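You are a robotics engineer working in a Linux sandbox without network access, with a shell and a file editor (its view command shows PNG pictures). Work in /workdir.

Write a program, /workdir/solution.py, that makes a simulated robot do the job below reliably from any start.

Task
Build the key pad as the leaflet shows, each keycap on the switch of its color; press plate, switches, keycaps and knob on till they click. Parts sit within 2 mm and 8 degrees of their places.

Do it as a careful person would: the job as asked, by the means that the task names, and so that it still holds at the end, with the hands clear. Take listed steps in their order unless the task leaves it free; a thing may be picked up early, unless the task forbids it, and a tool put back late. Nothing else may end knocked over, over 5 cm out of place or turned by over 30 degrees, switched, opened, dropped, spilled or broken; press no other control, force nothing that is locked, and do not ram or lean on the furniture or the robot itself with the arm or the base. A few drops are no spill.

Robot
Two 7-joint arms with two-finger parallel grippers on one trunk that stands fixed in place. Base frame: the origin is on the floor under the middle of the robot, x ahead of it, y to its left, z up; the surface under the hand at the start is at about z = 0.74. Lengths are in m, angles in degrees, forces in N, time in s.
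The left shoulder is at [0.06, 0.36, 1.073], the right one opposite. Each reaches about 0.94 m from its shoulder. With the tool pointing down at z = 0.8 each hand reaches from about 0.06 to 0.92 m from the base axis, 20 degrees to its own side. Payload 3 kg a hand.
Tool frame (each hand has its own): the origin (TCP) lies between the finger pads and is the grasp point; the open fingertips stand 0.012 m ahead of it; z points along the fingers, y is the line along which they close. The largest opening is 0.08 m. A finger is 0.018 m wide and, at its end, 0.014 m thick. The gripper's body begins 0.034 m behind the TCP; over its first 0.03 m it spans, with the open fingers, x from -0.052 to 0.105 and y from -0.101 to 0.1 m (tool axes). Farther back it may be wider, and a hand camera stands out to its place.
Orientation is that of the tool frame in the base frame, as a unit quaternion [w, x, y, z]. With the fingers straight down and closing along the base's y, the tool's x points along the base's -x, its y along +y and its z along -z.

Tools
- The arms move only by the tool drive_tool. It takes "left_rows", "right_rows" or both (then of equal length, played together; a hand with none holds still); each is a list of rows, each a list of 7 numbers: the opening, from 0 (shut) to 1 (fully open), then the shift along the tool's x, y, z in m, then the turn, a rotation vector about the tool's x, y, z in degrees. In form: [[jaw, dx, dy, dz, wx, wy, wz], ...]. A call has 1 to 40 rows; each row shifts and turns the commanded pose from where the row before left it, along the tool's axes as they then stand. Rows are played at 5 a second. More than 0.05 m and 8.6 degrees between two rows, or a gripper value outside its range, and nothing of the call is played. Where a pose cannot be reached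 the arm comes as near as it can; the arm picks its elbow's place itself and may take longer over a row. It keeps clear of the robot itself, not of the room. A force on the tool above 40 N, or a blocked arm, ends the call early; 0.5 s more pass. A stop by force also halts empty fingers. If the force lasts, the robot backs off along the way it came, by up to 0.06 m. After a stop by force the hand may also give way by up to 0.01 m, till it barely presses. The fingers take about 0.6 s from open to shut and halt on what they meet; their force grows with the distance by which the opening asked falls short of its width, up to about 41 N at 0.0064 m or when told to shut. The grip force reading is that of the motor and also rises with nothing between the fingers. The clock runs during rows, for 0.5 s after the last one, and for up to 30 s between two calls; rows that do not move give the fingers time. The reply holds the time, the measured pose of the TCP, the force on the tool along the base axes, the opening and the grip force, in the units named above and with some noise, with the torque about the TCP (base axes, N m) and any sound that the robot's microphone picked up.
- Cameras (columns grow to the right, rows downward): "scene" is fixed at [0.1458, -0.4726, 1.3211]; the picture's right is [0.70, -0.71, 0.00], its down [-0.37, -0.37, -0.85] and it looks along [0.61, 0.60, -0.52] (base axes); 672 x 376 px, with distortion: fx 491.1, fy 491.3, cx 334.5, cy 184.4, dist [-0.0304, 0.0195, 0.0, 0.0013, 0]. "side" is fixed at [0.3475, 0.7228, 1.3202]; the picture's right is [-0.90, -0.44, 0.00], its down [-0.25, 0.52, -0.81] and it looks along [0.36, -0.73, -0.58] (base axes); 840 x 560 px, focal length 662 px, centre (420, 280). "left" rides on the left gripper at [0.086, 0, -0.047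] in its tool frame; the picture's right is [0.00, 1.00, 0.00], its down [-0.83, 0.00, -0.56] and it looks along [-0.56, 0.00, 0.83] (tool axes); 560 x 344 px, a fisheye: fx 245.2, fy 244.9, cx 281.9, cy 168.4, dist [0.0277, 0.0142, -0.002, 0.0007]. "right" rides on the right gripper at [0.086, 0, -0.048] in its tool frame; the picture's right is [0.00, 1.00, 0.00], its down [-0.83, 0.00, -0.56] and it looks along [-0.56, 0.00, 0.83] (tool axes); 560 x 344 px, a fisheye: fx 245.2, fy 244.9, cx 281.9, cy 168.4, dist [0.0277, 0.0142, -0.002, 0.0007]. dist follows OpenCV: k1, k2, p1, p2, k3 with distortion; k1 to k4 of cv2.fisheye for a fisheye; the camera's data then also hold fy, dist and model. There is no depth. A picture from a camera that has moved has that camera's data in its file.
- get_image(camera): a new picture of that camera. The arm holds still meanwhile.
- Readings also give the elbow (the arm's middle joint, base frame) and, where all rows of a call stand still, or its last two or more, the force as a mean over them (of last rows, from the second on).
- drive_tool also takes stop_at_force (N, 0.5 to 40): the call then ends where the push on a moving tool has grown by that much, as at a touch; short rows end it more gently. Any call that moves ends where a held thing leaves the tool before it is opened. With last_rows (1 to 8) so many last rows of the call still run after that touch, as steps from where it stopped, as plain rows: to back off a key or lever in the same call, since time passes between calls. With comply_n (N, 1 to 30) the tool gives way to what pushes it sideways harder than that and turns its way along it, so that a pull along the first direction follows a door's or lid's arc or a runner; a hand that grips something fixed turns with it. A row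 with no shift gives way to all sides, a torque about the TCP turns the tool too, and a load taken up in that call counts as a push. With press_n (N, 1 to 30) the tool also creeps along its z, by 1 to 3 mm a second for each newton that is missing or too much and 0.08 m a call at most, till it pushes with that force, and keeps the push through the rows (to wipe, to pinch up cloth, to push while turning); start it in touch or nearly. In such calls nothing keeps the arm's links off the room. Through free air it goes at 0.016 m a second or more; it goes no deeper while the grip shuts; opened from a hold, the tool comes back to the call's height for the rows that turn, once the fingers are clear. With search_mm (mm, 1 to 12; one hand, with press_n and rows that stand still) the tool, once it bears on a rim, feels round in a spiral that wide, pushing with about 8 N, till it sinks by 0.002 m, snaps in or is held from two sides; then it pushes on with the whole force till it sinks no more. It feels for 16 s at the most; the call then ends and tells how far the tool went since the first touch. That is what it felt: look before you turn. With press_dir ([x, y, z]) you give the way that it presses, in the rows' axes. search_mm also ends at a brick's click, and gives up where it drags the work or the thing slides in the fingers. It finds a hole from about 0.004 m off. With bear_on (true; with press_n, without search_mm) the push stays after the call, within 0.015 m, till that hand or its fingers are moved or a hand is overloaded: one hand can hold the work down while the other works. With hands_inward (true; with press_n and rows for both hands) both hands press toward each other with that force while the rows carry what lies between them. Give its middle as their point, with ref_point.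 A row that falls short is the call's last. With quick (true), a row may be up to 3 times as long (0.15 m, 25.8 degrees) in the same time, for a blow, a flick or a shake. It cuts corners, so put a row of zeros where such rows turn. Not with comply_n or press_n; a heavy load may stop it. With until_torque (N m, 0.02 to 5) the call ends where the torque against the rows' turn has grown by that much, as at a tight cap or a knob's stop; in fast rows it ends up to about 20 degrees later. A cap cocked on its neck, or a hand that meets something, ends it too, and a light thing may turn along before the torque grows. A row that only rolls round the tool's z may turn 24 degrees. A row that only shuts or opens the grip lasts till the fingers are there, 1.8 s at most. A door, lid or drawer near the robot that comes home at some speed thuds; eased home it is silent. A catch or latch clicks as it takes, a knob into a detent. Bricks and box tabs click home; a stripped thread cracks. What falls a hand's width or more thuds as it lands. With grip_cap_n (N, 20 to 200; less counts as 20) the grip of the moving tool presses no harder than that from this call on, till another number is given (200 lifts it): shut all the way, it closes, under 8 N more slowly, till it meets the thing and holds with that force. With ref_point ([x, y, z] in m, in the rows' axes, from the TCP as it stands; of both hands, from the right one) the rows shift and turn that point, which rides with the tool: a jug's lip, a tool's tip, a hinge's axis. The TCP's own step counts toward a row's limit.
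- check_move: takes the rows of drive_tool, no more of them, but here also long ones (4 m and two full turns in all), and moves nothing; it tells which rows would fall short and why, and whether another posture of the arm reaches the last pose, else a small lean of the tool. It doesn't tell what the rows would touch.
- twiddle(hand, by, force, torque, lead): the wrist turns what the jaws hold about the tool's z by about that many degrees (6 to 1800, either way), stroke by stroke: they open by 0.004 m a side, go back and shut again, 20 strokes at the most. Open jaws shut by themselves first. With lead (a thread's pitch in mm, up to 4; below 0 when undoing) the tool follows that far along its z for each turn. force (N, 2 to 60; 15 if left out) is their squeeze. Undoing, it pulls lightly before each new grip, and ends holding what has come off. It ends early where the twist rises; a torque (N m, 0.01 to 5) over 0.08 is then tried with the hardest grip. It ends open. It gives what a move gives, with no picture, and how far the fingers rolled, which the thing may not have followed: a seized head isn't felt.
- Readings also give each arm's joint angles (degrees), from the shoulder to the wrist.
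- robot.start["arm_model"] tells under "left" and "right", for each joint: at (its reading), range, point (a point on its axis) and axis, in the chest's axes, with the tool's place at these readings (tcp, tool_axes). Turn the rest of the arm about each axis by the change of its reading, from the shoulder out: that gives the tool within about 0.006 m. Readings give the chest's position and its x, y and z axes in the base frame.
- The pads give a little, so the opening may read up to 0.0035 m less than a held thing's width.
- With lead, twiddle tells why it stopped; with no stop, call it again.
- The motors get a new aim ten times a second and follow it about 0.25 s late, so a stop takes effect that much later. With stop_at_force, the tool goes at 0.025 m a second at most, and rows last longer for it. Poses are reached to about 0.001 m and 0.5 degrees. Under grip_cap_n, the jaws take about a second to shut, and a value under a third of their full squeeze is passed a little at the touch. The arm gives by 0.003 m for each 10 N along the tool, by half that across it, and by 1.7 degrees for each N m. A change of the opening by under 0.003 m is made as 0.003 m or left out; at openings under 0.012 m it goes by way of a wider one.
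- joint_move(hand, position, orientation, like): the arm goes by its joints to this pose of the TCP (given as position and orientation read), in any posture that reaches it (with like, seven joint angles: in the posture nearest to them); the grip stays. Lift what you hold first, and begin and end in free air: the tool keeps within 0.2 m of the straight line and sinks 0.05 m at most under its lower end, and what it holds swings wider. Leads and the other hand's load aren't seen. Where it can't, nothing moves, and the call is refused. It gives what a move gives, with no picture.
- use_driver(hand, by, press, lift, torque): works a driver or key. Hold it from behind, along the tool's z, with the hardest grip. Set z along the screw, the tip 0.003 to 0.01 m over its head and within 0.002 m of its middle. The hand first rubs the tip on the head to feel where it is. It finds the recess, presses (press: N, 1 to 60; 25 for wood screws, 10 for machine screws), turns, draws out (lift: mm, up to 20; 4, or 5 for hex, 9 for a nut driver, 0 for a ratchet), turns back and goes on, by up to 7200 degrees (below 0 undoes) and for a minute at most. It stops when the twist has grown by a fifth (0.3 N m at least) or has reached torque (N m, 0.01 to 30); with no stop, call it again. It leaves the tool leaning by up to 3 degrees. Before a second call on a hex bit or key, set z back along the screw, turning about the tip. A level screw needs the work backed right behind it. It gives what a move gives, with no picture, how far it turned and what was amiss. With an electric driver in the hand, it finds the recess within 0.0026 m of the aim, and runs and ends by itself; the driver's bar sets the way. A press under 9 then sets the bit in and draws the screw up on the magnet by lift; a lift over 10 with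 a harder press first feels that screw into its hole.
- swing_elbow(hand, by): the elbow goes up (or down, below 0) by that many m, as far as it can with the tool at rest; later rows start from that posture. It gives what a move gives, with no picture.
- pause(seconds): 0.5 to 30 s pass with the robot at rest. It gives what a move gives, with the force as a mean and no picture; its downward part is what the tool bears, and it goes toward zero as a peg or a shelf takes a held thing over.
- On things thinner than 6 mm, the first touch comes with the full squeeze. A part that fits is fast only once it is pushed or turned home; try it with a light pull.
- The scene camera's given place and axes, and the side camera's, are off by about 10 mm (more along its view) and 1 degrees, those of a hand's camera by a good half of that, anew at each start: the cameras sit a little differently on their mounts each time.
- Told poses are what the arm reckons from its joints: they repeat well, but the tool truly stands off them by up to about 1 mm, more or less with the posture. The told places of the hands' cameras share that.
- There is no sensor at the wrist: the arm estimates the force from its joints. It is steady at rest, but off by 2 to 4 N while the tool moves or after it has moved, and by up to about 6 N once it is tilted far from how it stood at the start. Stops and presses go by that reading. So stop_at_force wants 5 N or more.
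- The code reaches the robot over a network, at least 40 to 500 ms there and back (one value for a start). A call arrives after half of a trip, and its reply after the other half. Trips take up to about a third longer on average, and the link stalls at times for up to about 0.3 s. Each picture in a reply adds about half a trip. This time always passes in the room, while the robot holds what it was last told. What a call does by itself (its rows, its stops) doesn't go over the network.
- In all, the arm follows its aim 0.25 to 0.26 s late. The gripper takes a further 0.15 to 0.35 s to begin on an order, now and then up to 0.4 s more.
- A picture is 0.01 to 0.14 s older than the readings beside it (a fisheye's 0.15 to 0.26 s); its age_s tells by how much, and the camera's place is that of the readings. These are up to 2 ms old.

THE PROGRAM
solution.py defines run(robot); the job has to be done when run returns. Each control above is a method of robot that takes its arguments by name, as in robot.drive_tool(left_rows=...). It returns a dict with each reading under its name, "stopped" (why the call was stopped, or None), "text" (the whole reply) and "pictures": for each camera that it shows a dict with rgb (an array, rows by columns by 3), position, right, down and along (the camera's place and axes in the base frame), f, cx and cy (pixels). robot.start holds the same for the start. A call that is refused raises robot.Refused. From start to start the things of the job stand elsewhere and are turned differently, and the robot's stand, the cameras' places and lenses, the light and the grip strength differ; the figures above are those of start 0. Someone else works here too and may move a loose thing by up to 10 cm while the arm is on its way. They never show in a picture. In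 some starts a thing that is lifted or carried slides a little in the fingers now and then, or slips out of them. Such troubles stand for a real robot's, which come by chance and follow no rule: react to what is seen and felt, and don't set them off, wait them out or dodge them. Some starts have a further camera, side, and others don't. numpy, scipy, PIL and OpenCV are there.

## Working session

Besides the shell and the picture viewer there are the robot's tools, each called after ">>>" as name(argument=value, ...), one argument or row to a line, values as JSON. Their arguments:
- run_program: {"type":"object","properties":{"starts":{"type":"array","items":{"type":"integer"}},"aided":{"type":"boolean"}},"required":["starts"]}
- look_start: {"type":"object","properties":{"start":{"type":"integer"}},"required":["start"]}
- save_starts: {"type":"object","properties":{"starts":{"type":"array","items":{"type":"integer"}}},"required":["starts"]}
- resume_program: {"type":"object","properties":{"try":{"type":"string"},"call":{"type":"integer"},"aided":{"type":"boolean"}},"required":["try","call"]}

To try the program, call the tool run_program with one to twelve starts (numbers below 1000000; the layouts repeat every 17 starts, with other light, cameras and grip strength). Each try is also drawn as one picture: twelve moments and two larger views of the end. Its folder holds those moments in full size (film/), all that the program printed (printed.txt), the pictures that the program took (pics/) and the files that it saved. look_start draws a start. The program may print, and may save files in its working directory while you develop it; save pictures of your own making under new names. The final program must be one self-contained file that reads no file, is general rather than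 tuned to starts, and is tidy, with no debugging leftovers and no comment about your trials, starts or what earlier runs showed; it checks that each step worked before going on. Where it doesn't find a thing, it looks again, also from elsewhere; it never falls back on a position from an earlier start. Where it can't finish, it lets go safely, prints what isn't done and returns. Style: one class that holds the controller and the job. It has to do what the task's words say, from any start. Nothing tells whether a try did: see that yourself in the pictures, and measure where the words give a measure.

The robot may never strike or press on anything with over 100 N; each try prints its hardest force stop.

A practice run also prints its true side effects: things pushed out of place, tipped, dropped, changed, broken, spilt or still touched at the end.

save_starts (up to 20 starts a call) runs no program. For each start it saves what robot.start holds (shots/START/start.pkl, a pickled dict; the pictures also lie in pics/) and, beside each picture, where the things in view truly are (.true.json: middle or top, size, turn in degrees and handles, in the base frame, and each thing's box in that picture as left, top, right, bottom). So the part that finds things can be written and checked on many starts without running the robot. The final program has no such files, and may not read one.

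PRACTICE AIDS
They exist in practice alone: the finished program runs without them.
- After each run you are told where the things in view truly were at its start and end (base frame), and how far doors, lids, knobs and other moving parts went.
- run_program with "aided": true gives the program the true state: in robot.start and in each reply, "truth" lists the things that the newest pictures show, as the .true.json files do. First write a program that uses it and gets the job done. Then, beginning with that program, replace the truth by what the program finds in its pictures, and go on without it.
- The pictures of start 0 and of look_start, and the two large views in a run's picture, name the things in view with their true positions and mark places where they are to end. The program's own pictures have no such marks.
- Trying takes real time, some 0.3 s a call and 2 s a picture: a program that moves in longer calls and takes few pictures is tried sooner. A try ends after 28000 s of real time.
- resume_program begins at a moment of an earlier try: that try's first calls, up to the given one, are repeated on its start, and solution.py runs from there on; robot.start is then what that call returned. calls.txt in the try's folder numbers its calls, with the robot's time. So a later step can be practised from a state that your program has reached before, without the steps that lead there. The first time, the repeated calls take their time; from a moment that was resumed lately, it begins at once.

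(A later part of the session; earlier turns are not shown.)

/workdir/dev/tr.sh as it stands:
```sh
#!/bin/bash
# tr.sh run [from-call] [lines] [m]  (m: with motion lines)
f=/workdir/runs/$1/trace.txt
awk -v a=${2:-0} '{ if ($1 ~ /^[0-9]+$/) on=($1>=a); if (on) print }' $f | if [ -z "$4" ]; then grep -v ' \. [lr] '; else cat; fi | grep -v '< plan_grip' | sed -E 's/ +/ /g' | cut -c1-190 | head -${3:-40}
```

>>> run_program(
  starts=[26,2,16,13,0,8,4,14],
  aided=true,
)

```text
start 26: the program ran to its end; ended at 975 s after 390 calls; force stops 0; side effects: none; picture: runs/070_start26/film.png
truly, at the start (base frame, m): pad base middle [0.714, -0.223, 0.754], turned -90.0 degrees; pad circuit board middle [0.667, -0.479, 0.767], turned 55.0 degrees; switch plate middle [0.758, -0.416, 0.757], turned 89.0 degrees; red switch middle [0.737, -0.019, 0.752], turned 90.0 degrees; yellow switch middle [0.642, 0.055, 0.752], turned -91.0 degrees; blue switch middle [0.78, -0.017, 0.752], turned 8.0 degrees; green switch middle [0.73, 0.014, 0.752], turned 70.0 degrees; orange switch middle [0.826, 0.077, 0.749], turned 54.0 degrees; purple switch middle [0.746, 0.07, 0.752], turned 141.0 degrees; red keycap middle [0.686, -0.019, 0.749], turned 90.0 degrees; yellow keycap middle [0.768, 0.021, 0.749], turned 92.0 degrees; blue keycap middle [0.638, -0.063, 0.749], turned 90.0 degrees; green keycap middle [0.791, -0.078, 0.749], turned 23.0 degrees; orange keycap middle [0.686, 0.025, 0.749], turned 90.0 degrees; purple keycap middle [0.725, -0.08, 0.749], turned 62.0 degrees; volume knob middle [0.71, 0.063, 0.752], turned 90.0 degrees
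truly, at the end (base frame, m): pad base middle [0.729, -0.222, 0.754], turned -93.0 degrees; pad circuit board middle [0.728, -0.219, 0.769], turned 88.0 degrees; switch plate middle [0.728, -0.222, 0.763], turned 87.0 degrees; red switch middle [0.737, -0.019, 0.752], turned 90.0 degrees; yellow switch middle [0.642, 0.055, 0.752], turned -91.0 degrees; blue switch middle [0.78, -0.017, 0.752], turned 8.0 degrees; green switch middle [0.73, 0.014, 0.752], turned 70.0 degrees; orange switch middle [0.826, 0.077, 0.749], turned 54.0 degrees; purple switch middle [0.746, 0.07, 0.752], turned 141.0 degrees; red keycap middle [0.686, -0.019, 0.749], turned 90.0 degrees; yellow keycap middle [0.768, 0.021, 0.749], turned 92.0 degrees; blue keycap middle [0.638, -0.063, 0.749], turned 90.0 degrees; green keycap middle [0.791, -0.078, 0.749], turned 23.0 degrees; orange keycap middle [0.686, 0.025, 0.749], turned 90.0 degrees; purple keycap middle [0.725, -0.08, 0.749], turned 62.0 degrees; volume knob middle [0.71, 0.063, 0.752], turned 90.0 degrees
yaw 90 z 764.7 [0. 0.]
0:0.0/0.0 1:-1.0/-1.0 2:0.0/0.0 3:0.0/0.0 4:0.0/0.0 5 POP block 0 call 0 [ 2.96  1.1  15.  ]
calls 390 t 975.0

start 2: the program ran to its end; ended at 700 s after 276 calls; force stops 1, the hardest at 50 N; side effects: none; picture: runs/070_start2/film.png
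truly, at the start (base frame, m): pad base middle [0.667, 0.123, 0.754], turned -30.0 degrees; pad circuit board middle [0.745, 0.308, 0.767], turned 49.0 degrees; switch plate middle [0.64, 0.329, 0.757], turned -91.0 degrees; red switch middle [0.8, 0.004, 0.748], turned -34.0 degrees; yellow switch middle [0.639, -0.155, 0.752], turned 155.0 degrees; blue switch middle [0.805, -0.185, 0.748], turned 155.0 degrees; green switch middle [0.595, -0.055, 0.752], turned 2.0 degrees; orange switch middle [0.606, -0.104, 0.752], turned 84.0 degrees; purple switch middle [0.72, -0.129, 0.752], turned 122.0 degrees; red keycap middle [0.602, -0.155, 0.749], turned -9.0 degrees; yellow keycap middle [0.776, -0.144, 0.749], turned 27.0 degrees; blue keycap middle [0.781, -0.038, 0.749], turned 0.0 degrees; green keycap middle [0.659, -0.033, 0.749], turned -125.0 degrees; orange keycap middle [0.808, -0.087, 0.745], turned -3.0 degrees; purple keycap middle [0.725, -0.048, 0.749], turned 89.0 degrees; volume knob middle [0.657, -0.108, 0.752], turned -114.0 degrees
truly, at the end (base frame, m): pad base middle [0.67, 0.118, 0.754], turned -30.0 degrees; pad circuit board middle [0.672, 0.117, 0.769], turned -29.0 degrees; switch plate middle [0.67, 0.117, 0.763], turned -30.0 degrees; red switch middle [0.8, 0.004, 0.748], turned -34.0 degrees; yellow switch middle [0.639, -0.155, 0.752], turned 155.0 degrees; blue switch middle [0.805, -0.185, 0.748], turned 155.0 degrees; green switch middle [0.595, -0.055, 0.752], turned 2.0 degrees; orange switch middle [0.606, -0.104, 0.752], turned 84.0 degrees; purple switch middle [0.72, -0.129, 0.752], turned 122.0 degrees; red keycap middle [0.602, -0.155, 0.749], turned -9.0 degrees; yellow keycap middle [0.776, -0.144, 0.749],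 turned 27.0 degrees; blue keycap middle [0.781, -0.038, 0.749], turned 0.0 degrees; green keycap middle [0.659, -0.033, 0.749], turned -125.0 degrees; orange keycap middle [0.808, -0.087, 0.745], turned -3.0 degrees; purple keycap middle [0.725, -0.048, 0.749], turned 89.0 degrees; volume knob middle [0.657, -0.108, 0.752], turned -114.0 degrees
yaw -30 z 764.5 [0. 0.]
0:0.0/0.0 1:0.0/0.0 2:0.0/0.0 3 POP block 0 call 0 [ 2.23  0.09 15.  ]
calls 276 t 699.8

start 16: the program ran to its end; ended at 1762 s after 619 calls; force stops 0; side effects: none; picture: runs/070_start16/film.png
truly, at the start (base frame, m): pad base middle [0.669, -0.141, 0.754], turned -172.0 degrees; pad circuit board middle [0.592, -0.442, 0.765], turned 26.0 degrees; switch plate middle [0.703, -0.368, 0.757], turned 87.0 degrees; red switch middle [0.657, 0.069, 0.752], turned -11.0 degrees; yellow switch middle [0.545, 0.089, 0.749], turned -105.0 degrees; blue switch middle [0.739, 0.032, 0.752], turned 36.0 degrees; green switch middle [0.622, 0.117, 0.752], turned -77.0 degrees; orange switch middle [0.701, -0.025, 0.752], turned -42.0 degrees; purple switch middle [0.718, 0.145, 0.749], turned 106.0 degrees; red keycap middle [0.603, 0.065, 0.749], turned -5.0 degrees; yellow keycap middle [0.741, 0.077, 0.749], turned 21.0 degrees; blue keycap middle [0.631, 0.025, 0.749], turned -61.0 degrees; green keycap middle [0.64, -0.028, 0.749], turned -38.0 degrees; orange keycap middle [0.658, 0.119, 0.749], turned 72.0 degrees; purple keycap middle [0.545, 0.011, 0.745], turned -1.0 degrees; volume knob middle [0.695, 0.078, 0.752], turned -107.0 degrees
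truly, at the end (base frame, m): pad base middle [0.695, -0.152, 0.754], turned -167.0 degrees; pad circuit board middle [0.695, -0.152, 0.77], turned -167.0 degrees; switch plate middle [0.695, -0.152, 0.763], turned -167.0 degrees; red switch middle [0.657, 0.069, 0.752], turned -11.0 degrees; yellow switch middle [0.545, 0.089, 0.749], turned -105.0 degrees; blue switch middle [0.739, 0.032, 0.752], turned 36.0 degrees; green switch middle [0.622, 0.117, 0.752], turned -77.0 degrees; orange switch middle [0.701, -0.025, 0.752], turned -42.0 degrees; purple switch middle [0.718, 0.145, 0.749], turned 106.0 degrees; red keycap middle [0.603, 0.065, 0.749], turned -5.0 degrees; yellow keycap middle [0.741, 0.077, 0.749], turned 21.0 degrees; blue keycap middle [0.631, 0.025, 0.749], turned -61.0 degrees; green keycap middle [0.64, -0.028, 0.749], turned -38.0 degrees; orange keycap middle [0.658, 0.119, 0.749], turned 72.0 degrees; purple keycap middle [0.545, 0.011, 0.745], turned -1.0 degrees; volume knob middle [0.695, 0.078, 0.752], turned -107.0 degrees
yaw -172 z 764.8 [-1.   0.1]
0:-1.0/-1.0 1:0.0/0.0 2:0.0/0.0 3:0.0/0.0 4:0.1/0.1 5:0.0/0.0 6:0.0/0.0 7:0.2/0.2 8:1.0/1.0 9:-0.2/-0.2 10:0.0/0.0 11:-0.2/-0.2 12:0.2/0.2 13:0.0/0.0 calls 619 t 1762.0

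start 13: the program ran to its end; ended at 553 s after 241 calls; force stops 0; side effects: none; picture: runs/070_start13/film.png
truly, at the start (base frame, m): pad base middle [0.698, -0.241, 0.754], turned 159.0 degrees; pad circuit board middle [0.651, -0.433, 0.766], turned 173.0 degrees; switch plate middle [0.759, -0.415, 0.757], turned 91.0 degrees; red switch middle [0.789, -0.028, 0.752], turned 178.0 degrees; yellow switch middle [0.785, 0.025, 0.752], turned 90.0 degrees; blue switch middle [0.598, -0.101, 0.748], turned -38.0 degrees; green switch middle [0.696, -0.013, 0.752], turned -177.0 degrees; orange switch middle [0.755, -0.068, 0.752], turned -66.0 degrees; purple switch middle [0.748, 0.069, 0.752], turned 2.0 degrees; red keycap middle [0.638, -0.026, 0.749], turned 72.0 degrees; yellow keycap middle [0.625, 0.057, 0.749], turned -94.0 degrees; blue keycap middle [0.638, -0.063, 0.749], turned 90.0 degrees; green keycap middle [0.79, 0.061, 0.749], turned -155.0 degrees; orange keycap middle [0.797, -0.072, 0.749], turned -21.0 degrees; purple keycap middle [0.686, -0.063, 0.749], turned 90.0 degrees; volume knob middle [0.749, -0.021, 0.752], turned -176.0 degrees
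truly, at the end (base frame, m): pad base middle [0.701, -0.239, 0.754], turned 158.0 degrees; pad circuit board middle [0.704, -0.24, 0.769], turned -22.0 degrees; switch plate middle [0.702, -0.24, 0.763], turned -22.0 degrees; red switch middle [0.789, -0.028, 0.752], turned 178.0 degrees; yellow switch middle [0.785, 0.025, 0.752], turned 90.0 degrees; blue switch middle [0.598, -0.101, 0.748], turned -38.0 degrees; green switch middle [0.696, -0.013, 0.752], turned -177.0 degrees; orange switch middle [0.755, -0.068, 0.752], turned -66.0 degrees; purple switch middle [0.748, 0.069, 0.752], turned 2.0 degrees; red keycap middle [0.638, -0.026, 0.749], turned 72.0 degrees; yellow keycap middle [0.625, 0.057, 0.749], turned -94.0 degrees; blue keycap middle [0.638, -0.063, 0.749], turned 90.0 degrees; green keycap middle [0.79, 0.061, 0.749], turned -155.0 degrees; orange keycap middle [0.797, -0.072, 0.749], turned -21.0 degrees; purple keycap middle [0.686, -0.063, 0.749], turned 90.0 degrees; volume knob middle [0.749, -0.021, 0.752], turned -176.0 degrees
yaw -21 z 764.4 [0.9 0.4]
0:0.0/0.0 1:0.6/0.6 2 POP block 0 call 0 [ 3.16  0.2  15.  ]
calls 241 t 552.9

start 0: the program ran to its end; ended at 297 s after 161 calls; force stops 0; side effects: none; picture: runs/070_start0/film.png
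truly, at the start (base frame, m): pad base middle [0.651, 0.102, 0.754], turned -152.0 degrees; pad circuit board middle [0.735, 0.304, 0.768], turned -105.0 degrees; switch plate middle [0.643, 0.328, 0.757], turned -105.0 degrees; red switch middle [0.648, -0.072, 0.752], turned 47.0 degrees; yellow switch middle [0.737, -0.028, 0.752], turned -27.0 degrees; blue switch middle [0.882, -0.189, 0.748], turned 142.0 degrees; green switch middle [0.65, -0.033, 0.752], turned -176.0 degrees; orange switch middle [0.684, -0.037, 0.752], turned -94.0 degrees; purple switch middle [0.574, -0.118, 0.748], turned -18.0 degrees; red keycap middle [0.76, -0.09, 0.749], turned 170.0 degrees; yellow keycap middle [0.762, -0.125, 0.749], turned -90.0 degrees; blue keycap middle [0.736, -0.167, 0.749], turned 76.0 degrees; green keycap middle [0.662, -0.123, 0.749], turned -113.0 degrees; orange keycap middle [0.647, -0.166, 0.749], turned 104.0 degrees; purple keycap middle [0.722, -0.124, 0.749], turned -35.0 degrees; volume knob middle [0.616, -0.126, 0.752], turned -19.0 degrees
truly, at the end (base frame, m): pad base middle [0.65, 0.102, 0.754], turned -152.0 degrees; pad circuit board middle [0.649, 0.101, 0.769], turned -152.0 degrees; switch plate middle [0.65, 0.102, 0.764], turned -152.0 degrees; red switch middle [0.648, -0.072, 0.752], turned 47.0 degrees; yellow switch middle [0.737, -0.028, 0.752], turned -27.0 degrees; blue switch middle [0.882, -0.189, 0.748], turned 142.0 degrees; green switch middle [0.65, -0.033, 0.752], turned -176.0 degrees; orange switch middle [0.684, -0.037, 0.752], turned -94.0 degrees; purple switch middle [0.574, -0.118, 0.748], turned -18.0 degrees; red keycap middle [0.76, -0.09, 0.749], turned 170.0 degrees; yellow keycap middle [0.762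, -0.125, 0.749], turned -90.0 degrees; blue keycap middle [0.736, -0.167, 0.749], turned 76.0 degrees; green keycap middle [0.662, -0.123, 0.749], turned -113.0 degrees; orange keycap middle [0.647, -0.166, 0.749], turned 104.0 degrees; purple keycap middle [0.722, -0.124, 0.749], turned -35.0 degrees; volume knob middle [0.616, -0.126, 0.752], turned -19.0 degrees
67 plate has slipped out of the fingers.
yaw -152 z 765.8 [2.7 0.8]
0 GLITCH before 0 [ 1.35  0.41 15.  ]
calls 161 t 296.7

start 8: the program ran to its end; ended at 773 s after 304 calls; force stops 1, the hardest at 43 N; side effects: none; picture: runs/070_start8/film.png
truly, at the start (base frame, m): pad base middle [0.67, -0.168, 0.754], turned -34.0 degrees; pad circuit board middle [0.604, -0.359, 0.768], turned 94.0 degrees; switch plate middle [0.699, -0.352, 0.757], turned 94.0 degrees; red switch middle [0.726, 0.031, 0.752], turned -69.0 degrees; yellow switch middle [0.574, 0.025, 0.752], turned 60.0 degrees; blue switch middle [0.606, 0.12, 0.752], turned -3.0 degrees; green switch middle [0.735, -0.013, 0.752], turned 90.0 degrees; orange switch middle [0.704, 0.066, 0.752], turned -27.0 degrees; purple switch middle [0.706, 0.113, 0.752], turned 121.0 degrees; red keycap middle [0.743, 0.118, 0.749], turned 129.0 degrees; yellow keycap middle [0.675, -0.027, 0.749], turned -36.0 degrees; blue keycap middle [0.588, -0.013, 0.749], turned 90.0 degrees; green keycap middle [0.772, -0.055, 0.745], turned 94.0 degrees; orange keycap middle [0.683, 0.013, 0.749], turned 51.0 degrees; purple keycap middle [0.636, -0.013, 0.749], turned 90.0 degrees; volume knob middle [0.72, -0.071, 0.748], turned -58.0 degrees
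truly, at the end (base frame, m): pad base middle [0.674, -0.169, 0.754], turned -34.0 degrees; pad circuit board middle [0.676, -0.17, 0.769], turned -35.0 degrees; switch plate middle [0.675, -0.169, 0.763], turned -34.0 degrees; red switch middle [0.726, 0.031, 0.752], turned -69.0 degrees; yellow switch middle [0.574, 0.025, 0.752], turned 60.0 degrees; blue switch middle [0.606, 0.12, 0.752], turned -3.0 degrees; green switch middle [0.735, -0.013, 0.752], turned 90.0 degrees; orange switch middle [0.704, 0.066, 0.752], turned -27.0 degrees; purple switch middle [0.706, 0.113, 0.752], turned 121.0 degrees; red keycap middle [0.743, 0.118, 0.749], turned 129.0 degrees; yellow keycap middle [0.675, -0.027, 0.749], turned -36.0 degrees; blue keycap middle [0.588, -0.013, 0.749], turned 90.0 degrees; green keycap middle [0.772, -0.055, 0.745], turned 94.0 degrees; orange keycap middle [0.683, 0.013, 0.749], turned 51.0 degrees; purple keycap middle [0.636, -0.013, 0.749], turned 90.0 degrees; volume knob middle [0.72, -0.071, 0.748], turned -58.0 degrees
yaw -34 z 764.4 [0. 0.]
0:0.0/0.0 1:0.0/0.0 2:0.0/0.0 3 POP block 0 call 7 [ 2.21  0.33 15.  ]
calls 304 t 772.5

start 4: the program ran to its end; ended at 1698 s after 611 calls; force stops 0; side effects: none; picture: runs/070_start4/film.png
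truly, at the start (base frame, m): pad base middle [0.637, -0.224, 0.754], turned 172.0 degrees; pad circuit board middle [0.61, -0.404, 0.768], turned 89.0 degrees; switch plate middle [0.705, -0.405, 0.757], turned 89.0 degrees; red switch middle [0.75, -0.026, 0.752], turned -5.0 degrees; yellow switch middle [0.735, 0.025, 0.752], turned 90.0 degrees; blue switch middle [0.703, -0.002, 0.752], turned 122.0 degrees; green switch middle [0.735, -0.063, 0.752], turned 90.0 degrees; orange switch middle [0.774, -0.098, 0.748], turned -127.0 degrees; purple switch middle [0.593, 0.073, 0.752], turned 162.0 degrees; red keycap middle [0.663, 0.003, 0.749], turned -123.0 degrees; yellow keycap middle [0.717, 0.071, 0.749], turned -1.0 degrees; blue keycap middle [0.645, 0.07, 0.749], turned 163.0 degrees; green keycap middle [0.678, -0.036, 0.749], turned 24.0 degrees; orange keycap middle [0.604, 0.037, 0.749], turned -150.0 degrees; purple keycap middle [0.741, -0.109, 0.745], turned -85.0 degrees; volume knob middle [0.601, -0.024, 0.752], turned -14.0 degrees
truly, at the end (base frame, m): pad base middle [0.662, -0.227, 0.754], turned 168.0 degrees; pad circuit board middle [0.662, -0.227, 0.77], turned -12.0 degrees; switch plate middle [0.662, -0.227, 0.763], turned -12.0 degrees; red switch middle [0.75, -0.026, 0.752], turned -5.0 degrees; yellow switch middle [0.735, 0.025, 0.752], turned 90.0 degrees; blue switch middle [0.703, -0.002, 0.752], turned 122.0 degrees; green switch middle [0.735, -0.063, 0.752], turned 90.0 degrees; orange switch middle [0.774, -0.098, 0.748], turned -127.0 degrees; purple switch middle [0.593, 0.073, 0.752], turned 162.0 degrees; red keycap middle [0.663, 0.003, 0.749], turned -123.0 degrees; yellow keycap middle [0.717, 0.071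, 0.749], turned -1.0 degrees; blue keycap middle [0.645, 0.07, 0.749], turned 163.0 degrees; green keycap middle [0.678, -0.036, 0.749], turned 24.0 degrees; orange keycap middle [0.604, 0.037, 0.749], turned -150.0 degrees; purple keycap middle [0.741, -0.109, 0.745], turned -85.0 degrees; volume knob middle [0.601, -0.024, 0.752], turned -14.0 degrees
yaw -7 z 765.5 [0. 0.]
0:0.0/0.0 1:0.0/0.0 2:0.0/0.0 3:-0.1/-0.1 4:0.0/0.0 5:0.0/0.0 6:0.0/0.0 7:-0.2/-0.2 8:0.0/0.0 9:-1.0/-1.0 10:0.0/0.0 11:0.0/0.0 12:0.0/0.0 13:0.0/0.0 calls 611 t 1697.3

start 14: the program ran to its end; ended at 1991 s after 697 calls; force stops 0; side effects: none; picture: runs/070_start14/film.png
truly, at the start (base frame, m): pad base middle [0.613, -0.122, 0.754], turned -83.0 degrees; pad circuit board middle [0.61, -0.29, 0.767], turned -60.0 degrees; switch plate middle [0.705, -0.315, 0.757], turned 90.0 degrees; red switch middle [0.594, 0.165, 0.752], turned -25.0 degrees; yellow switch middle [0.592, 0.122, 0.752], turned 56.0 degrees; blue switch middle [0.687, 0.125, 0.752], turned 90.0 degrees; green switch middle [0.612, 0.031, 0.752], turned -24.0 degrees; orange switch middle [0.775, 0.051, 0.748], turned 76.0 degrees; purple switch middle [0.776, 0.118, 0.749], turned -122.0 degrees; red keycap middle [0.776, 0.083, 0.745], turned -4.0 degrees; yellow keycap middle [0.719, 0.168, 0.749], turned 50.0 degrees; blue keycap middle [0.703, 0.034, 0.749], turned 30.0 degrees; green keycap middle [0.602, 0.07, 0.749], turned -31.0 degrees; orange keycap middle [0.646, 0.159, 0.749], turned -154.0 degrees; purple keycap middle [0.663, 0.078, 0.749], turned -13.0 degrees; volume knob middle [0.726, 0.116, 0.752], turned -136.0 degrees
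truly, at the end (base frame, m): pad base middle [0.625, -0.114, 0.754], turned -78.0 degrees; pad circuit board middle [0.625, -0.113, 0.77], turned 102.0 degrees; switch plate middle [0.625, -0.114, 0.763], turned 102.0 degrees; red switch middle [0.594, 0.165, 0.752], turned -25.0 degrees; yellow switch middle [0.592, 0.122, 0.752], turned 56.0 degrees; blue switch middle [0.687, 0.125, 0.752], turned 90.0 degrees; green switch middle [0.612, 0.031, 0.752], turned -24.0 degrees; orange switch middle [0.775, 0.051, 0.748], turned 76.0 degrees; purple switch middle [0.776, 0.118, 0.749], turned -122.0 degrees; red keycap middle [0.776, 0.083, 0.745], turned -4.0 degrees; yellow keycap middle [0.719, 0.168, 0.749], turned 50.0 degrees; blue keycap middle [0.703, 0.034, 0.749], turned 30.0 degrees; green keycap middle [0.602, 0.07, 0.749], turned -31.0 degrees; orange keycap middle [0.646, 0.159, 0.749], turned -154.0 degrees; purple keycap middle [0.663, 0.078, 0.749], turned -13.0 degrees; volume knob middle [0.726, 0.116, 0.752], turned -136.0 degrees
yaw 97 z 764.8 [0. 0.]
0:0.0/0.0 1:0.1/0.1 2:0.0/0.0 3:0.0/0.0 4:0.1/0.1 5:0.0/0.0 6:0.2/0.2 7:0.0/0.0 8:1.0/1.0 9:0.0/0.0 10:0.0/0.0 11:-1.0/-1.0 12:0.0/0.0 13:-0.2/-0.2 calls 697 t 1990.5
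```

```bash
cd /workdir; for r in 26 2 13 8; do echo == $r; n=$(grep -n 'pop' runs/070_start$r/trace.txt | head -1 | cut -d: -f1); sed -n "$((n-7)),$((n+3))p" runs/070_start$r/trace.txt | sed -E 's/ +/ /g' | cut -c1-150; done
```

```text
== 26
 375 53 944 < match plate <plate [ 728.83 -220.19 765.06] y88.0 t0.2 s0.99> (0.1s)
 376 53 946 . r 4 [ 731.3 -183.1 850.5] F [ 0.8 1. -1. ] w69.6 
 377 54 946 < track plate True <plate [ 728.63 -220.34 765.25] y88.0 t0.0 s0.95> (0.0s)
 377 54 946 < locate <plate [ 728.63 -220.34 765.25] y88.0 t0.0 s0.95> (0.2s)
 378 54 950 . r 14 [ 728. -233.4 827.8] F [ 0.9 0.9 -1.4] w0.0 
 379 54 952 . r 2 [ 728.2 -232.9 797.5] F [ 1.1 0.4 -1.9] w0.0 
 380 54 954 . r 4 [ 728.1 -232.9 781.6] F [ 0.6 1. -1.4] w0.0 
 381 54 956 . r 4 [ 728.8 -230.4 780.1] F [ 1.6 2. -0.4] w0.0 ['heard: pop'] stopped in row 5 (right hand): the force on the tool changed
 382 54 957 . r 4 [ 728.1 -233.8 777.5] F [1.1 2.1 0.3] w0.0 stopped in row 4 (right hand): the force on the tool changed
 383 54 958 . r 1 [ 728.5 -233.1 778.3] F [1.1 2.8 0. ] w0.0 
 384 54 966 . r 34 [ 728.5 -233.5 778.4] F [ 2.1 1.2 -0.8] w0.0 
== 2
 264 44 679 < locate <plate [669.36 116.54 764.86] y-29.8 t0.2 s0.97> (0.2s)
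 265 44 682 . l 4 [635.1 135.4 797. ] F [ 0.3 -0.4 0.4] w0.0 
 266 44 684 . l 4 [635.3 136.6 780.8] F [-0.1 -0.5 0.8] w0.0 
 267 44 686 . l 1 [635.1 135.6 780.7] F [0.2 0.5 0.1] w0.0 
 268 44 687 . l 4 [635.2 135.6 777. ] F [-0.7 -0.1 1.4] w0.0 stopped in row 5 (left hand): the force on the tool changed 
 269 44 689 . l 2 [635.1 135.7 777. ] F [-3.8 1. 7.9] w0.0 stopped in row 4 (left hand): the force on the tool changed 
 270 44 690 . l 1 [635.1 135.8 779.1] F [-0.3 -0.6 0.3] w0.0 
 271 44 693 . l 34 [637. 134.6 777.1] F [ 0.7 -1.3 1. ] w3.8 ['heard: pop'] stopped in row 8 (left hand): the force on the tool passed i
 272 44 695 . l 4 [636.9 134.5 807.1] F [-0.5 0.1 -1.2] w0.0 ['heard: snap'] 
 272 44 695 > locate [plate, -21.78]
 273 44 697 . l 4 [666.1 80.3 849.5] F [-1.2 -1.3 0.2] w0.0 
== 13
 227 37 527 . r 6 [ 718.8 -273.3 849.9] F [-0.1 0. -1.2] w69.7 
 228 38 527 < match plate <plate [ 702.44 -240.52 764.46] y-21.8 t0.1 s0.97> (0.1s)
 229 38 529 . r 4 [ 706.2 -204.6 849.2] F [ 0.7 -0. -0.8] w69.7 
 230 39 529 < track plate True <plate [ 702.44 -240.5 764.43] y-21.9 t0.2 s0.97> (0.0s)
 230 39 529 < locate <plate [ 702.44 -240.5 764.43] y-21.9 t0.2 s0.97> (0.2s)
 231 39 532 . r 6 [ 690.1 -235.7 797. ] F [ 1.1 -0.5 0.4] w0.0 
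 232 39 534 . r 4 [ 690.4 -235.5 780.7] F [0.5 0.2 0.7] w0.0 
 233 39 536 . r 4 [ 690.1 -235.6 777. ] F [ 1.1 -1.1 2.5] w0.0 ['heard: pop'] stopped in row 5 (right hand): the force on the tool changed
 234 39 537 . r 2 [ 690.4 -235.7 777. ] F [-2.4 -1.1 7.4] w0.0 stopped in row 4 (right hand): the force on the tool changed
 235 39 539 . r 1 [ 690.5 -235.7 778.9] F [ 0.3 0.2 -0.2] w0.0 
 236 39 546 . r 34 [ 690.8 -235.4 778.7] F [ 1.1 0.4 -0.3] w0.0 
== 8
 291 44 717 . r 34 [ 640. -149.2 777.2] F [ 1. -0.2 1.2] w0.0 
 292 44 724 . r 34 [ 639.3 -149.8 777.2] F [0.7 0.2 1.4] w0.0 
 293 44 732 . r 34 [ 639.6 -149.5 777.2] F [0.6 0.1 1.3] w0.0 
 294 44 740 . r 34 [ 639.9 -149.3 777.2] F [0.5 0. 1.3] w0.0 
 295 44 747 . r 34 [ 639.2 -149.9 777.2] F [0.4 0.5 1.5] w0.0 
 296 44 754 . r 34 [ 640.1 -149.4 777.2] F [0.4 0.7 1.1] w0.0 
 297 44 762 . r 34 [ 640. -149.2 777.2] F [0.3 0.2 1.8] w0.0 
 298 44 764 . r 34 [ 641.6 -149.8 777.3] F [0.5 1.5 1.6] w0.0 ['heard: pop'] stopped in row 5 (right hand): the force on the tool passed 
 299 44 765 . r 4 [ 641.9 -150. 806.3] F [-0.2 -0.1 0.4] w0.0 ['heard: snap'] 
 299 44 765 > locate [plate, 17.11]
 300 44 768 . r 10 [ 691.9 -201.9 879.8] F [ 0.2 -0.9 1.4] w0.0 
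```

```bash
cd /workdir; dev/tr.sh 070_start0 62 110 m | cut -c1-170
```

```text
 62 21 111 . l 5 [644. 328.6 777.3] F [ 0.1 -0.1 1.1] w65.7 
 63 21 114 . l 7 [643.8 328.7 765.9] F [-0.6 -0.2 1.1] w65.7 
 64 21 116 . l 0 [643.8 328.6 765.9] F [-0.5 -0.3 1.1] w57.6 
 65 21 118 . l 5 [643.9 329. 790.1] F [ 0.8 -0.6 0.4] w57.6 
 66 21 119 . l 0 [643.9 329. 789.9] F [ 0.9 -0.9 0.4] w57.3 
 66 21 119 < pick None <plate [ 0.28 -0. 6.66] y180.0 t179.8 s0.00> (0.1s)
 66 21 119 > insert []
 66 21 119 > line_up []
 67 21 122 . l 12 [598.3 186. 805.3] F [0.7 0.1 0.9] w26.4 stopped in row 14 (left hand): the held thing left the tool;
 67 21 122 ! line_up RuntimeError('the plate has slipped out of the fingers')
 67 21 122 ! insert RuntimeError('the plate has slipped out of the fingers')
 67 21 122 > recover []
 67 21 122 > take [plate]
 67 21 122 > locate [plate, -152.3]
 68 21 124 . l 3 [573.2 212.3 828.3] F [ 1.1 -1.1 0. ] w79.8 
 69 22 124 < match plate <plate [597.52 188.5 749.73] y-154.8 t5.6 s1.00> (0.3s)
 70 22 127 . l 3 [605.1 153. 834.1] F [ 0.3 -0. 1. ] w79.8 
 71 23 127 < track plate True <plate [597.54 188.54 749.8 ] y-154.8 t5.7 s1.00> (0.0s)
 71 23 127 < locate <plate [597.54 188.54 749.8 ] y-154.8 t5.7 s1.00> (0.4s)
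 71 23 127 < is_seated plate False (0.0s)
 71 23 127 > pick [plate, <grip left sq1 c2.1 o66.0 [608.2 193.02 756.86] y25 l6>, [<>, <>]]
 72 23 134 . l 27 [607.7 192.7 819. ] F [-0.4 -0.6 1.5] w66.0 
 73 23 135 . l 2 [607.7 193.1 789.1] F [ 0.6 -0.4 1. ] w66.0 
 75 24 138 . l 5 [608.8 193.2 769.1] F [-0.6 -0.7 0.4] w66.0 
 76 24 140 . l 7 [609.3 193.4 756.9] F [-0.2 -1. 2.2] w66.0 
 77 24 142 . l 0 [609.3 193.4 756.9] F [-0.1 -0.6 2.1] w57.3 
 78 24 144 . l 5 [608.7 193.4 781.1] F [-0.1 -0.1 -0.4] w57.3 
 79 24 146 . l 0 [608.7 193.5 781. ] F [ 0.4 -0.1 -0.2] w57.3 
 79 24 146 < pick None <plate [13.13 -0. 6.34] y0.0 t179.7 s0.00> (0.1s)
 79 24 146 > insert []
 79 24 146 > line_up []
 80 24 148 . l 3 [614.8 195.5 805.6] F [ 0.3 -0.2 -0. ] w57.3 
 81 25 148 < match base <base [652.62 102.18 739.49] y-151.9 t0.2 s0.81> (0.1s)
 82 25 151 . l 8 [664. 108.2 805.6] F [-1. -0.1 0.1] w57.3 
 83 26 151 < check_hold [<plate [13.21 0.6 6.62] y-0.1 t179.9 s0.00>, 0.9633] <plate [13.21 0.6 6.62] y-0.1 t179.9 s0.00> true [14.39 0.61 6.6 ] t0 (0.1s)
 83 26 151 < track base True <base [652.27 102.42 739.71] y-152.2 t0.3 s0.77> (0.0s)
 83 26 151 < line_up <tool [664.12 107.94 771.41] y-152.3 t179.7 s0.00> (0.3s)
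 83 26 151 > feel_in [<tool [664.12 107.94 771.41] y-152.3 t179.7 s0.00>, False]
 84 26 153 . l 5 [664. 108.2 782.5] F [0.5 0.6 0.7] w57.3 
 85 26 156 . l 12 [664.2 108. 776.9] F [0.1 0. 1.6] w57.0 stopped in row 9 (left hand): the force on the tool changed 
 86 26 159 . l 11 [663.8 108.3 775.8] F [ 0.1 -1. 0.8] w57.0 
 87 26 161 . l 5 [663.8 108.4 772.6] F [-0.4 -0.5 3.1] w57.0 
 88 26 162 . l 1 [663.7 108.3 772.6] F [-0.3 -0.6 2.2] w57.0 
 88 26 162 < feel_in True (0.0s)
 89 26 164 . l 0 [663.7 108.3 772.6] F [-0.4 -0.7 1.5] w63.0 
 90 26 166 . l 5 [663.7 108.3 801. ] F [ 0.8 -0.7 0.1] w63.0 
 90 26 166 > take [plate]
 90 26 166 > locate [plate, -152.2]
 91 26 173 . l 27 [626.9 129.1 881.3] F [-0.3 -1.6 0.4] w80.1 
 92 26 173 * swing_elbow left [ -6. 29. 29. 113. -20. 43. -117.] -> [ 6. 26. 17. 113. -11. 42. -123.] [ 0. -0.3 0.3]
 93 26 176 . l 2 [626.1 129.5 850.6] F [ 1.2 -1.4 0.5] w80.1 
 94 27 176 < match plate <plate [651.53 102.61 765.61] y-152.4 t0.5 s0.95> (0.3s)
 95 27 178 . l 4 [658.7 66.7 850.4] F [ 0.5 -0.2 1.2] w80.1 
 96 28 178 < track plate True <plate [651.42 102.82 766.12] y-152.1 t0.1 s0.97> (0.0s)
 96 28 178 < locate <plate [651.42 102.82 766.12] y-152.1 t0.1 s0.97> (0.4s)
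 96 28 178 < is_seated plate True (0.0s)
 96 28 178 > finish [plate]
 96 28 178 > square_up []
 97 28 181 . l 4 [610.9 81.3 791.6] F [ 0.4 -1. 2.3] w69.9 
 98 28 184 . l 12 [611.3 80.5 768.6] F [ 0.4 -0.4 2.1] w69.9 
 99 28 187 . l 0 [611.3 80.5 768.7] F [ 0.4 -0.4 2.2] w57.6 
 100 28 189 . l 0 [611.3 80.5 768.7] F [ 0.4 -0.3 2.2] w69.6 
 101 28 191 . l 4 [611.1 80.8 790.1] F [ 0.8 -0.9 0.8] w69.6 
 102 28 193 . l 4 [690.3 124.6 790.7] F [ 0.6 -0.2 0.7] w69.6 
 103 28 196 . l 12 [690.7 123.2 769.6] F [ 0.8 -0. 1.2] w69.6 
 104 28 198 . l 0 [690.8 123.1 769.7] F [ 0.9 -0.3 1.3] w57.6 
 105 28 201 . l 0 [690.8 123.1 769.7] F [ 1.1 -0.5 1.3] w69.6 
 106 28 202 . l 4 [690.9 123.2 791.7] F [ 1.1 -0.2 -0.1] w69.6 
 106 28 202 > press [<plate [651.42 102.82 766.12] y-152.1 t0.1 s0.97>]
 107 28 205 . l 3 [651.2 102.6 796.7] F [ 1. -0.8 0.8] w0.0 
 108 28 207 . l 4 [651.4 102.9 781.4] F [-0.3 -1. 3. ] w0.0 
 108 28 207 > push [<tool [651.42 102.82 777.01] y27.9 t180.0 s0.00>, 1]
 109 28 208 . l 0 [651.4 102.9 781.4] F [-0.1 -1.3 2.9] w0.0 
 110 28 209 . l 1 [651.1 102.6 780.4] F [-0. -0.8 1.7] w0.0 
 111 28 210 . l 1 [651.4 102.7 779.1] F [ 0.1 -1.5 1. ] w0.0 
 112 28 212 . l 1 [651.5 102.7 778.6] F [ 0.1 -1.5 2.7] w0.0 
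 113 28 213 . l 1 [651. 102.3 778.8] F [-2.3 -0.5 4.8] w0.0 
 114 28 214 . l 1 [651. 102.3 778.8] F [-0.5 -0.9 7.3] w0.0 
 115 28 216 . l 1 [651. 102.3 778.8] F [-0.2 -1.2 7.3] w0.0 
 116 28 217 . l 1 [651. 102.3 778.7] F [-1.1 -0.7 9.4] w0.0 
 117 28 218 . l 1 [651.1 102.4 778.7] F [-2. -0.3 11.4] w0.0 
 118 28 219 . l 1 [651.1 102.4 778.7] F [-2.9 0.2 13.5] w0.0 
 119 28 221 . l 1 [651.1 102.4 778.7] F [-2.1 1.6 15.3] w0.0 
 120 28 222 . l 1 [651.1 102.4 778.6] F [-1.7 -0.4 16.6] w0.0 
 121 28 223 . l 1 [651.2 102.4 778.6] F [-3. -0.2 18.8] w0.0 
 122 28 224 . l 1 [650.8 102.6 778.4] F [-0.1 -0.6 19.7] w0.0 
 123 28 226 . l 1 [650.8 102.6 778.4] F [-1. -0.2 21.6] w0.0 
 124 28 227 . l 1 [650.9 102.6 778.3] F [-1.9 0.2 23.7] w0.0 
 125 28 228 . l 1 [650.9 102.6 778.3] F [-2.8 0.7 25.8] w0.0 
 126 28 230 . l 1 [650.9 102.6 778.3] F [-1.5 -0.5 26.9] w0.0 
 127 28 231 . l 1 [650.8 102.6 778.2] F [-0.3 -1.8 28.1] w0.0 
 128 28 232 . l 1 [650.8 102.6 778.2] F [-1.3 -1.3 30.1] w0.0 
 129 28 234 . l 1 [650.9 102.6 778.1] F [-2.2 -0.8 32.2] w0.0 
 130 28 235 . l 1 [650.9 102.6 778.1] F [-1.5 0.6 33.9] w0.0 
 131 28 236 . l 1 [650.8 102.6 778. ] F [-2.4 1.4 36. ] w0.0 ['heard: snap'] 
 132 28 238 . l 5 [650.5 102.9 778.1] F [0.3 0.2 3.1] w0.0 
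 132 28 238 < push True (0.1s)
 132 28 238 > correct_height [0.001091]
 133 28 240 . l 5 [650.5 102.4 806.3] F [-0.4 1.1 0.9] w0.0 
 133 28 240 < press True (0.1s)
 133 28 240 > locate [plate, -23.5]
 134 28 246 . l 21 [646.4 67.3 881.4] F [0. 0.6 0.4] w0.0 
 135 28 247 . l 2 [646.7 66.8 850.5] F [-0.1 -0.8 0.2] w0.0 
 136 29 247 < match plate <plate [651.92 103.04 766.52] y-152.0 t0.4 s0.97> (0.1s)
 137 29 250 . l 4 [675.2 130.7 851.7] F [ 0.7 -0.7 1.4] w0.0 
 138 30 250 < track plate True <plate [651.66 103. 766.97] y-152.0 t0.2 s0.99> (0.0s)
 138 30 250 < locate <plate [651.66 103. 766.97] y-152.0 t0.2 s0.99> (0.2s)
 139 30 253 . l 10 [611.2 81. 842.9] F [ 0.2 -0.1 1.2] w15.9 
 140 30 253 * swing_elbow left [ 43. 32. -17. 112. 14. 38. 46.] -> [ 43. 32. -17. 112. 14. 38. 46.] [0. 0.1 0.1]
 141 30 256 . l 2 [611.1 81.8 813.5] F [-0.8 0.6 0.4] w15.9 
```

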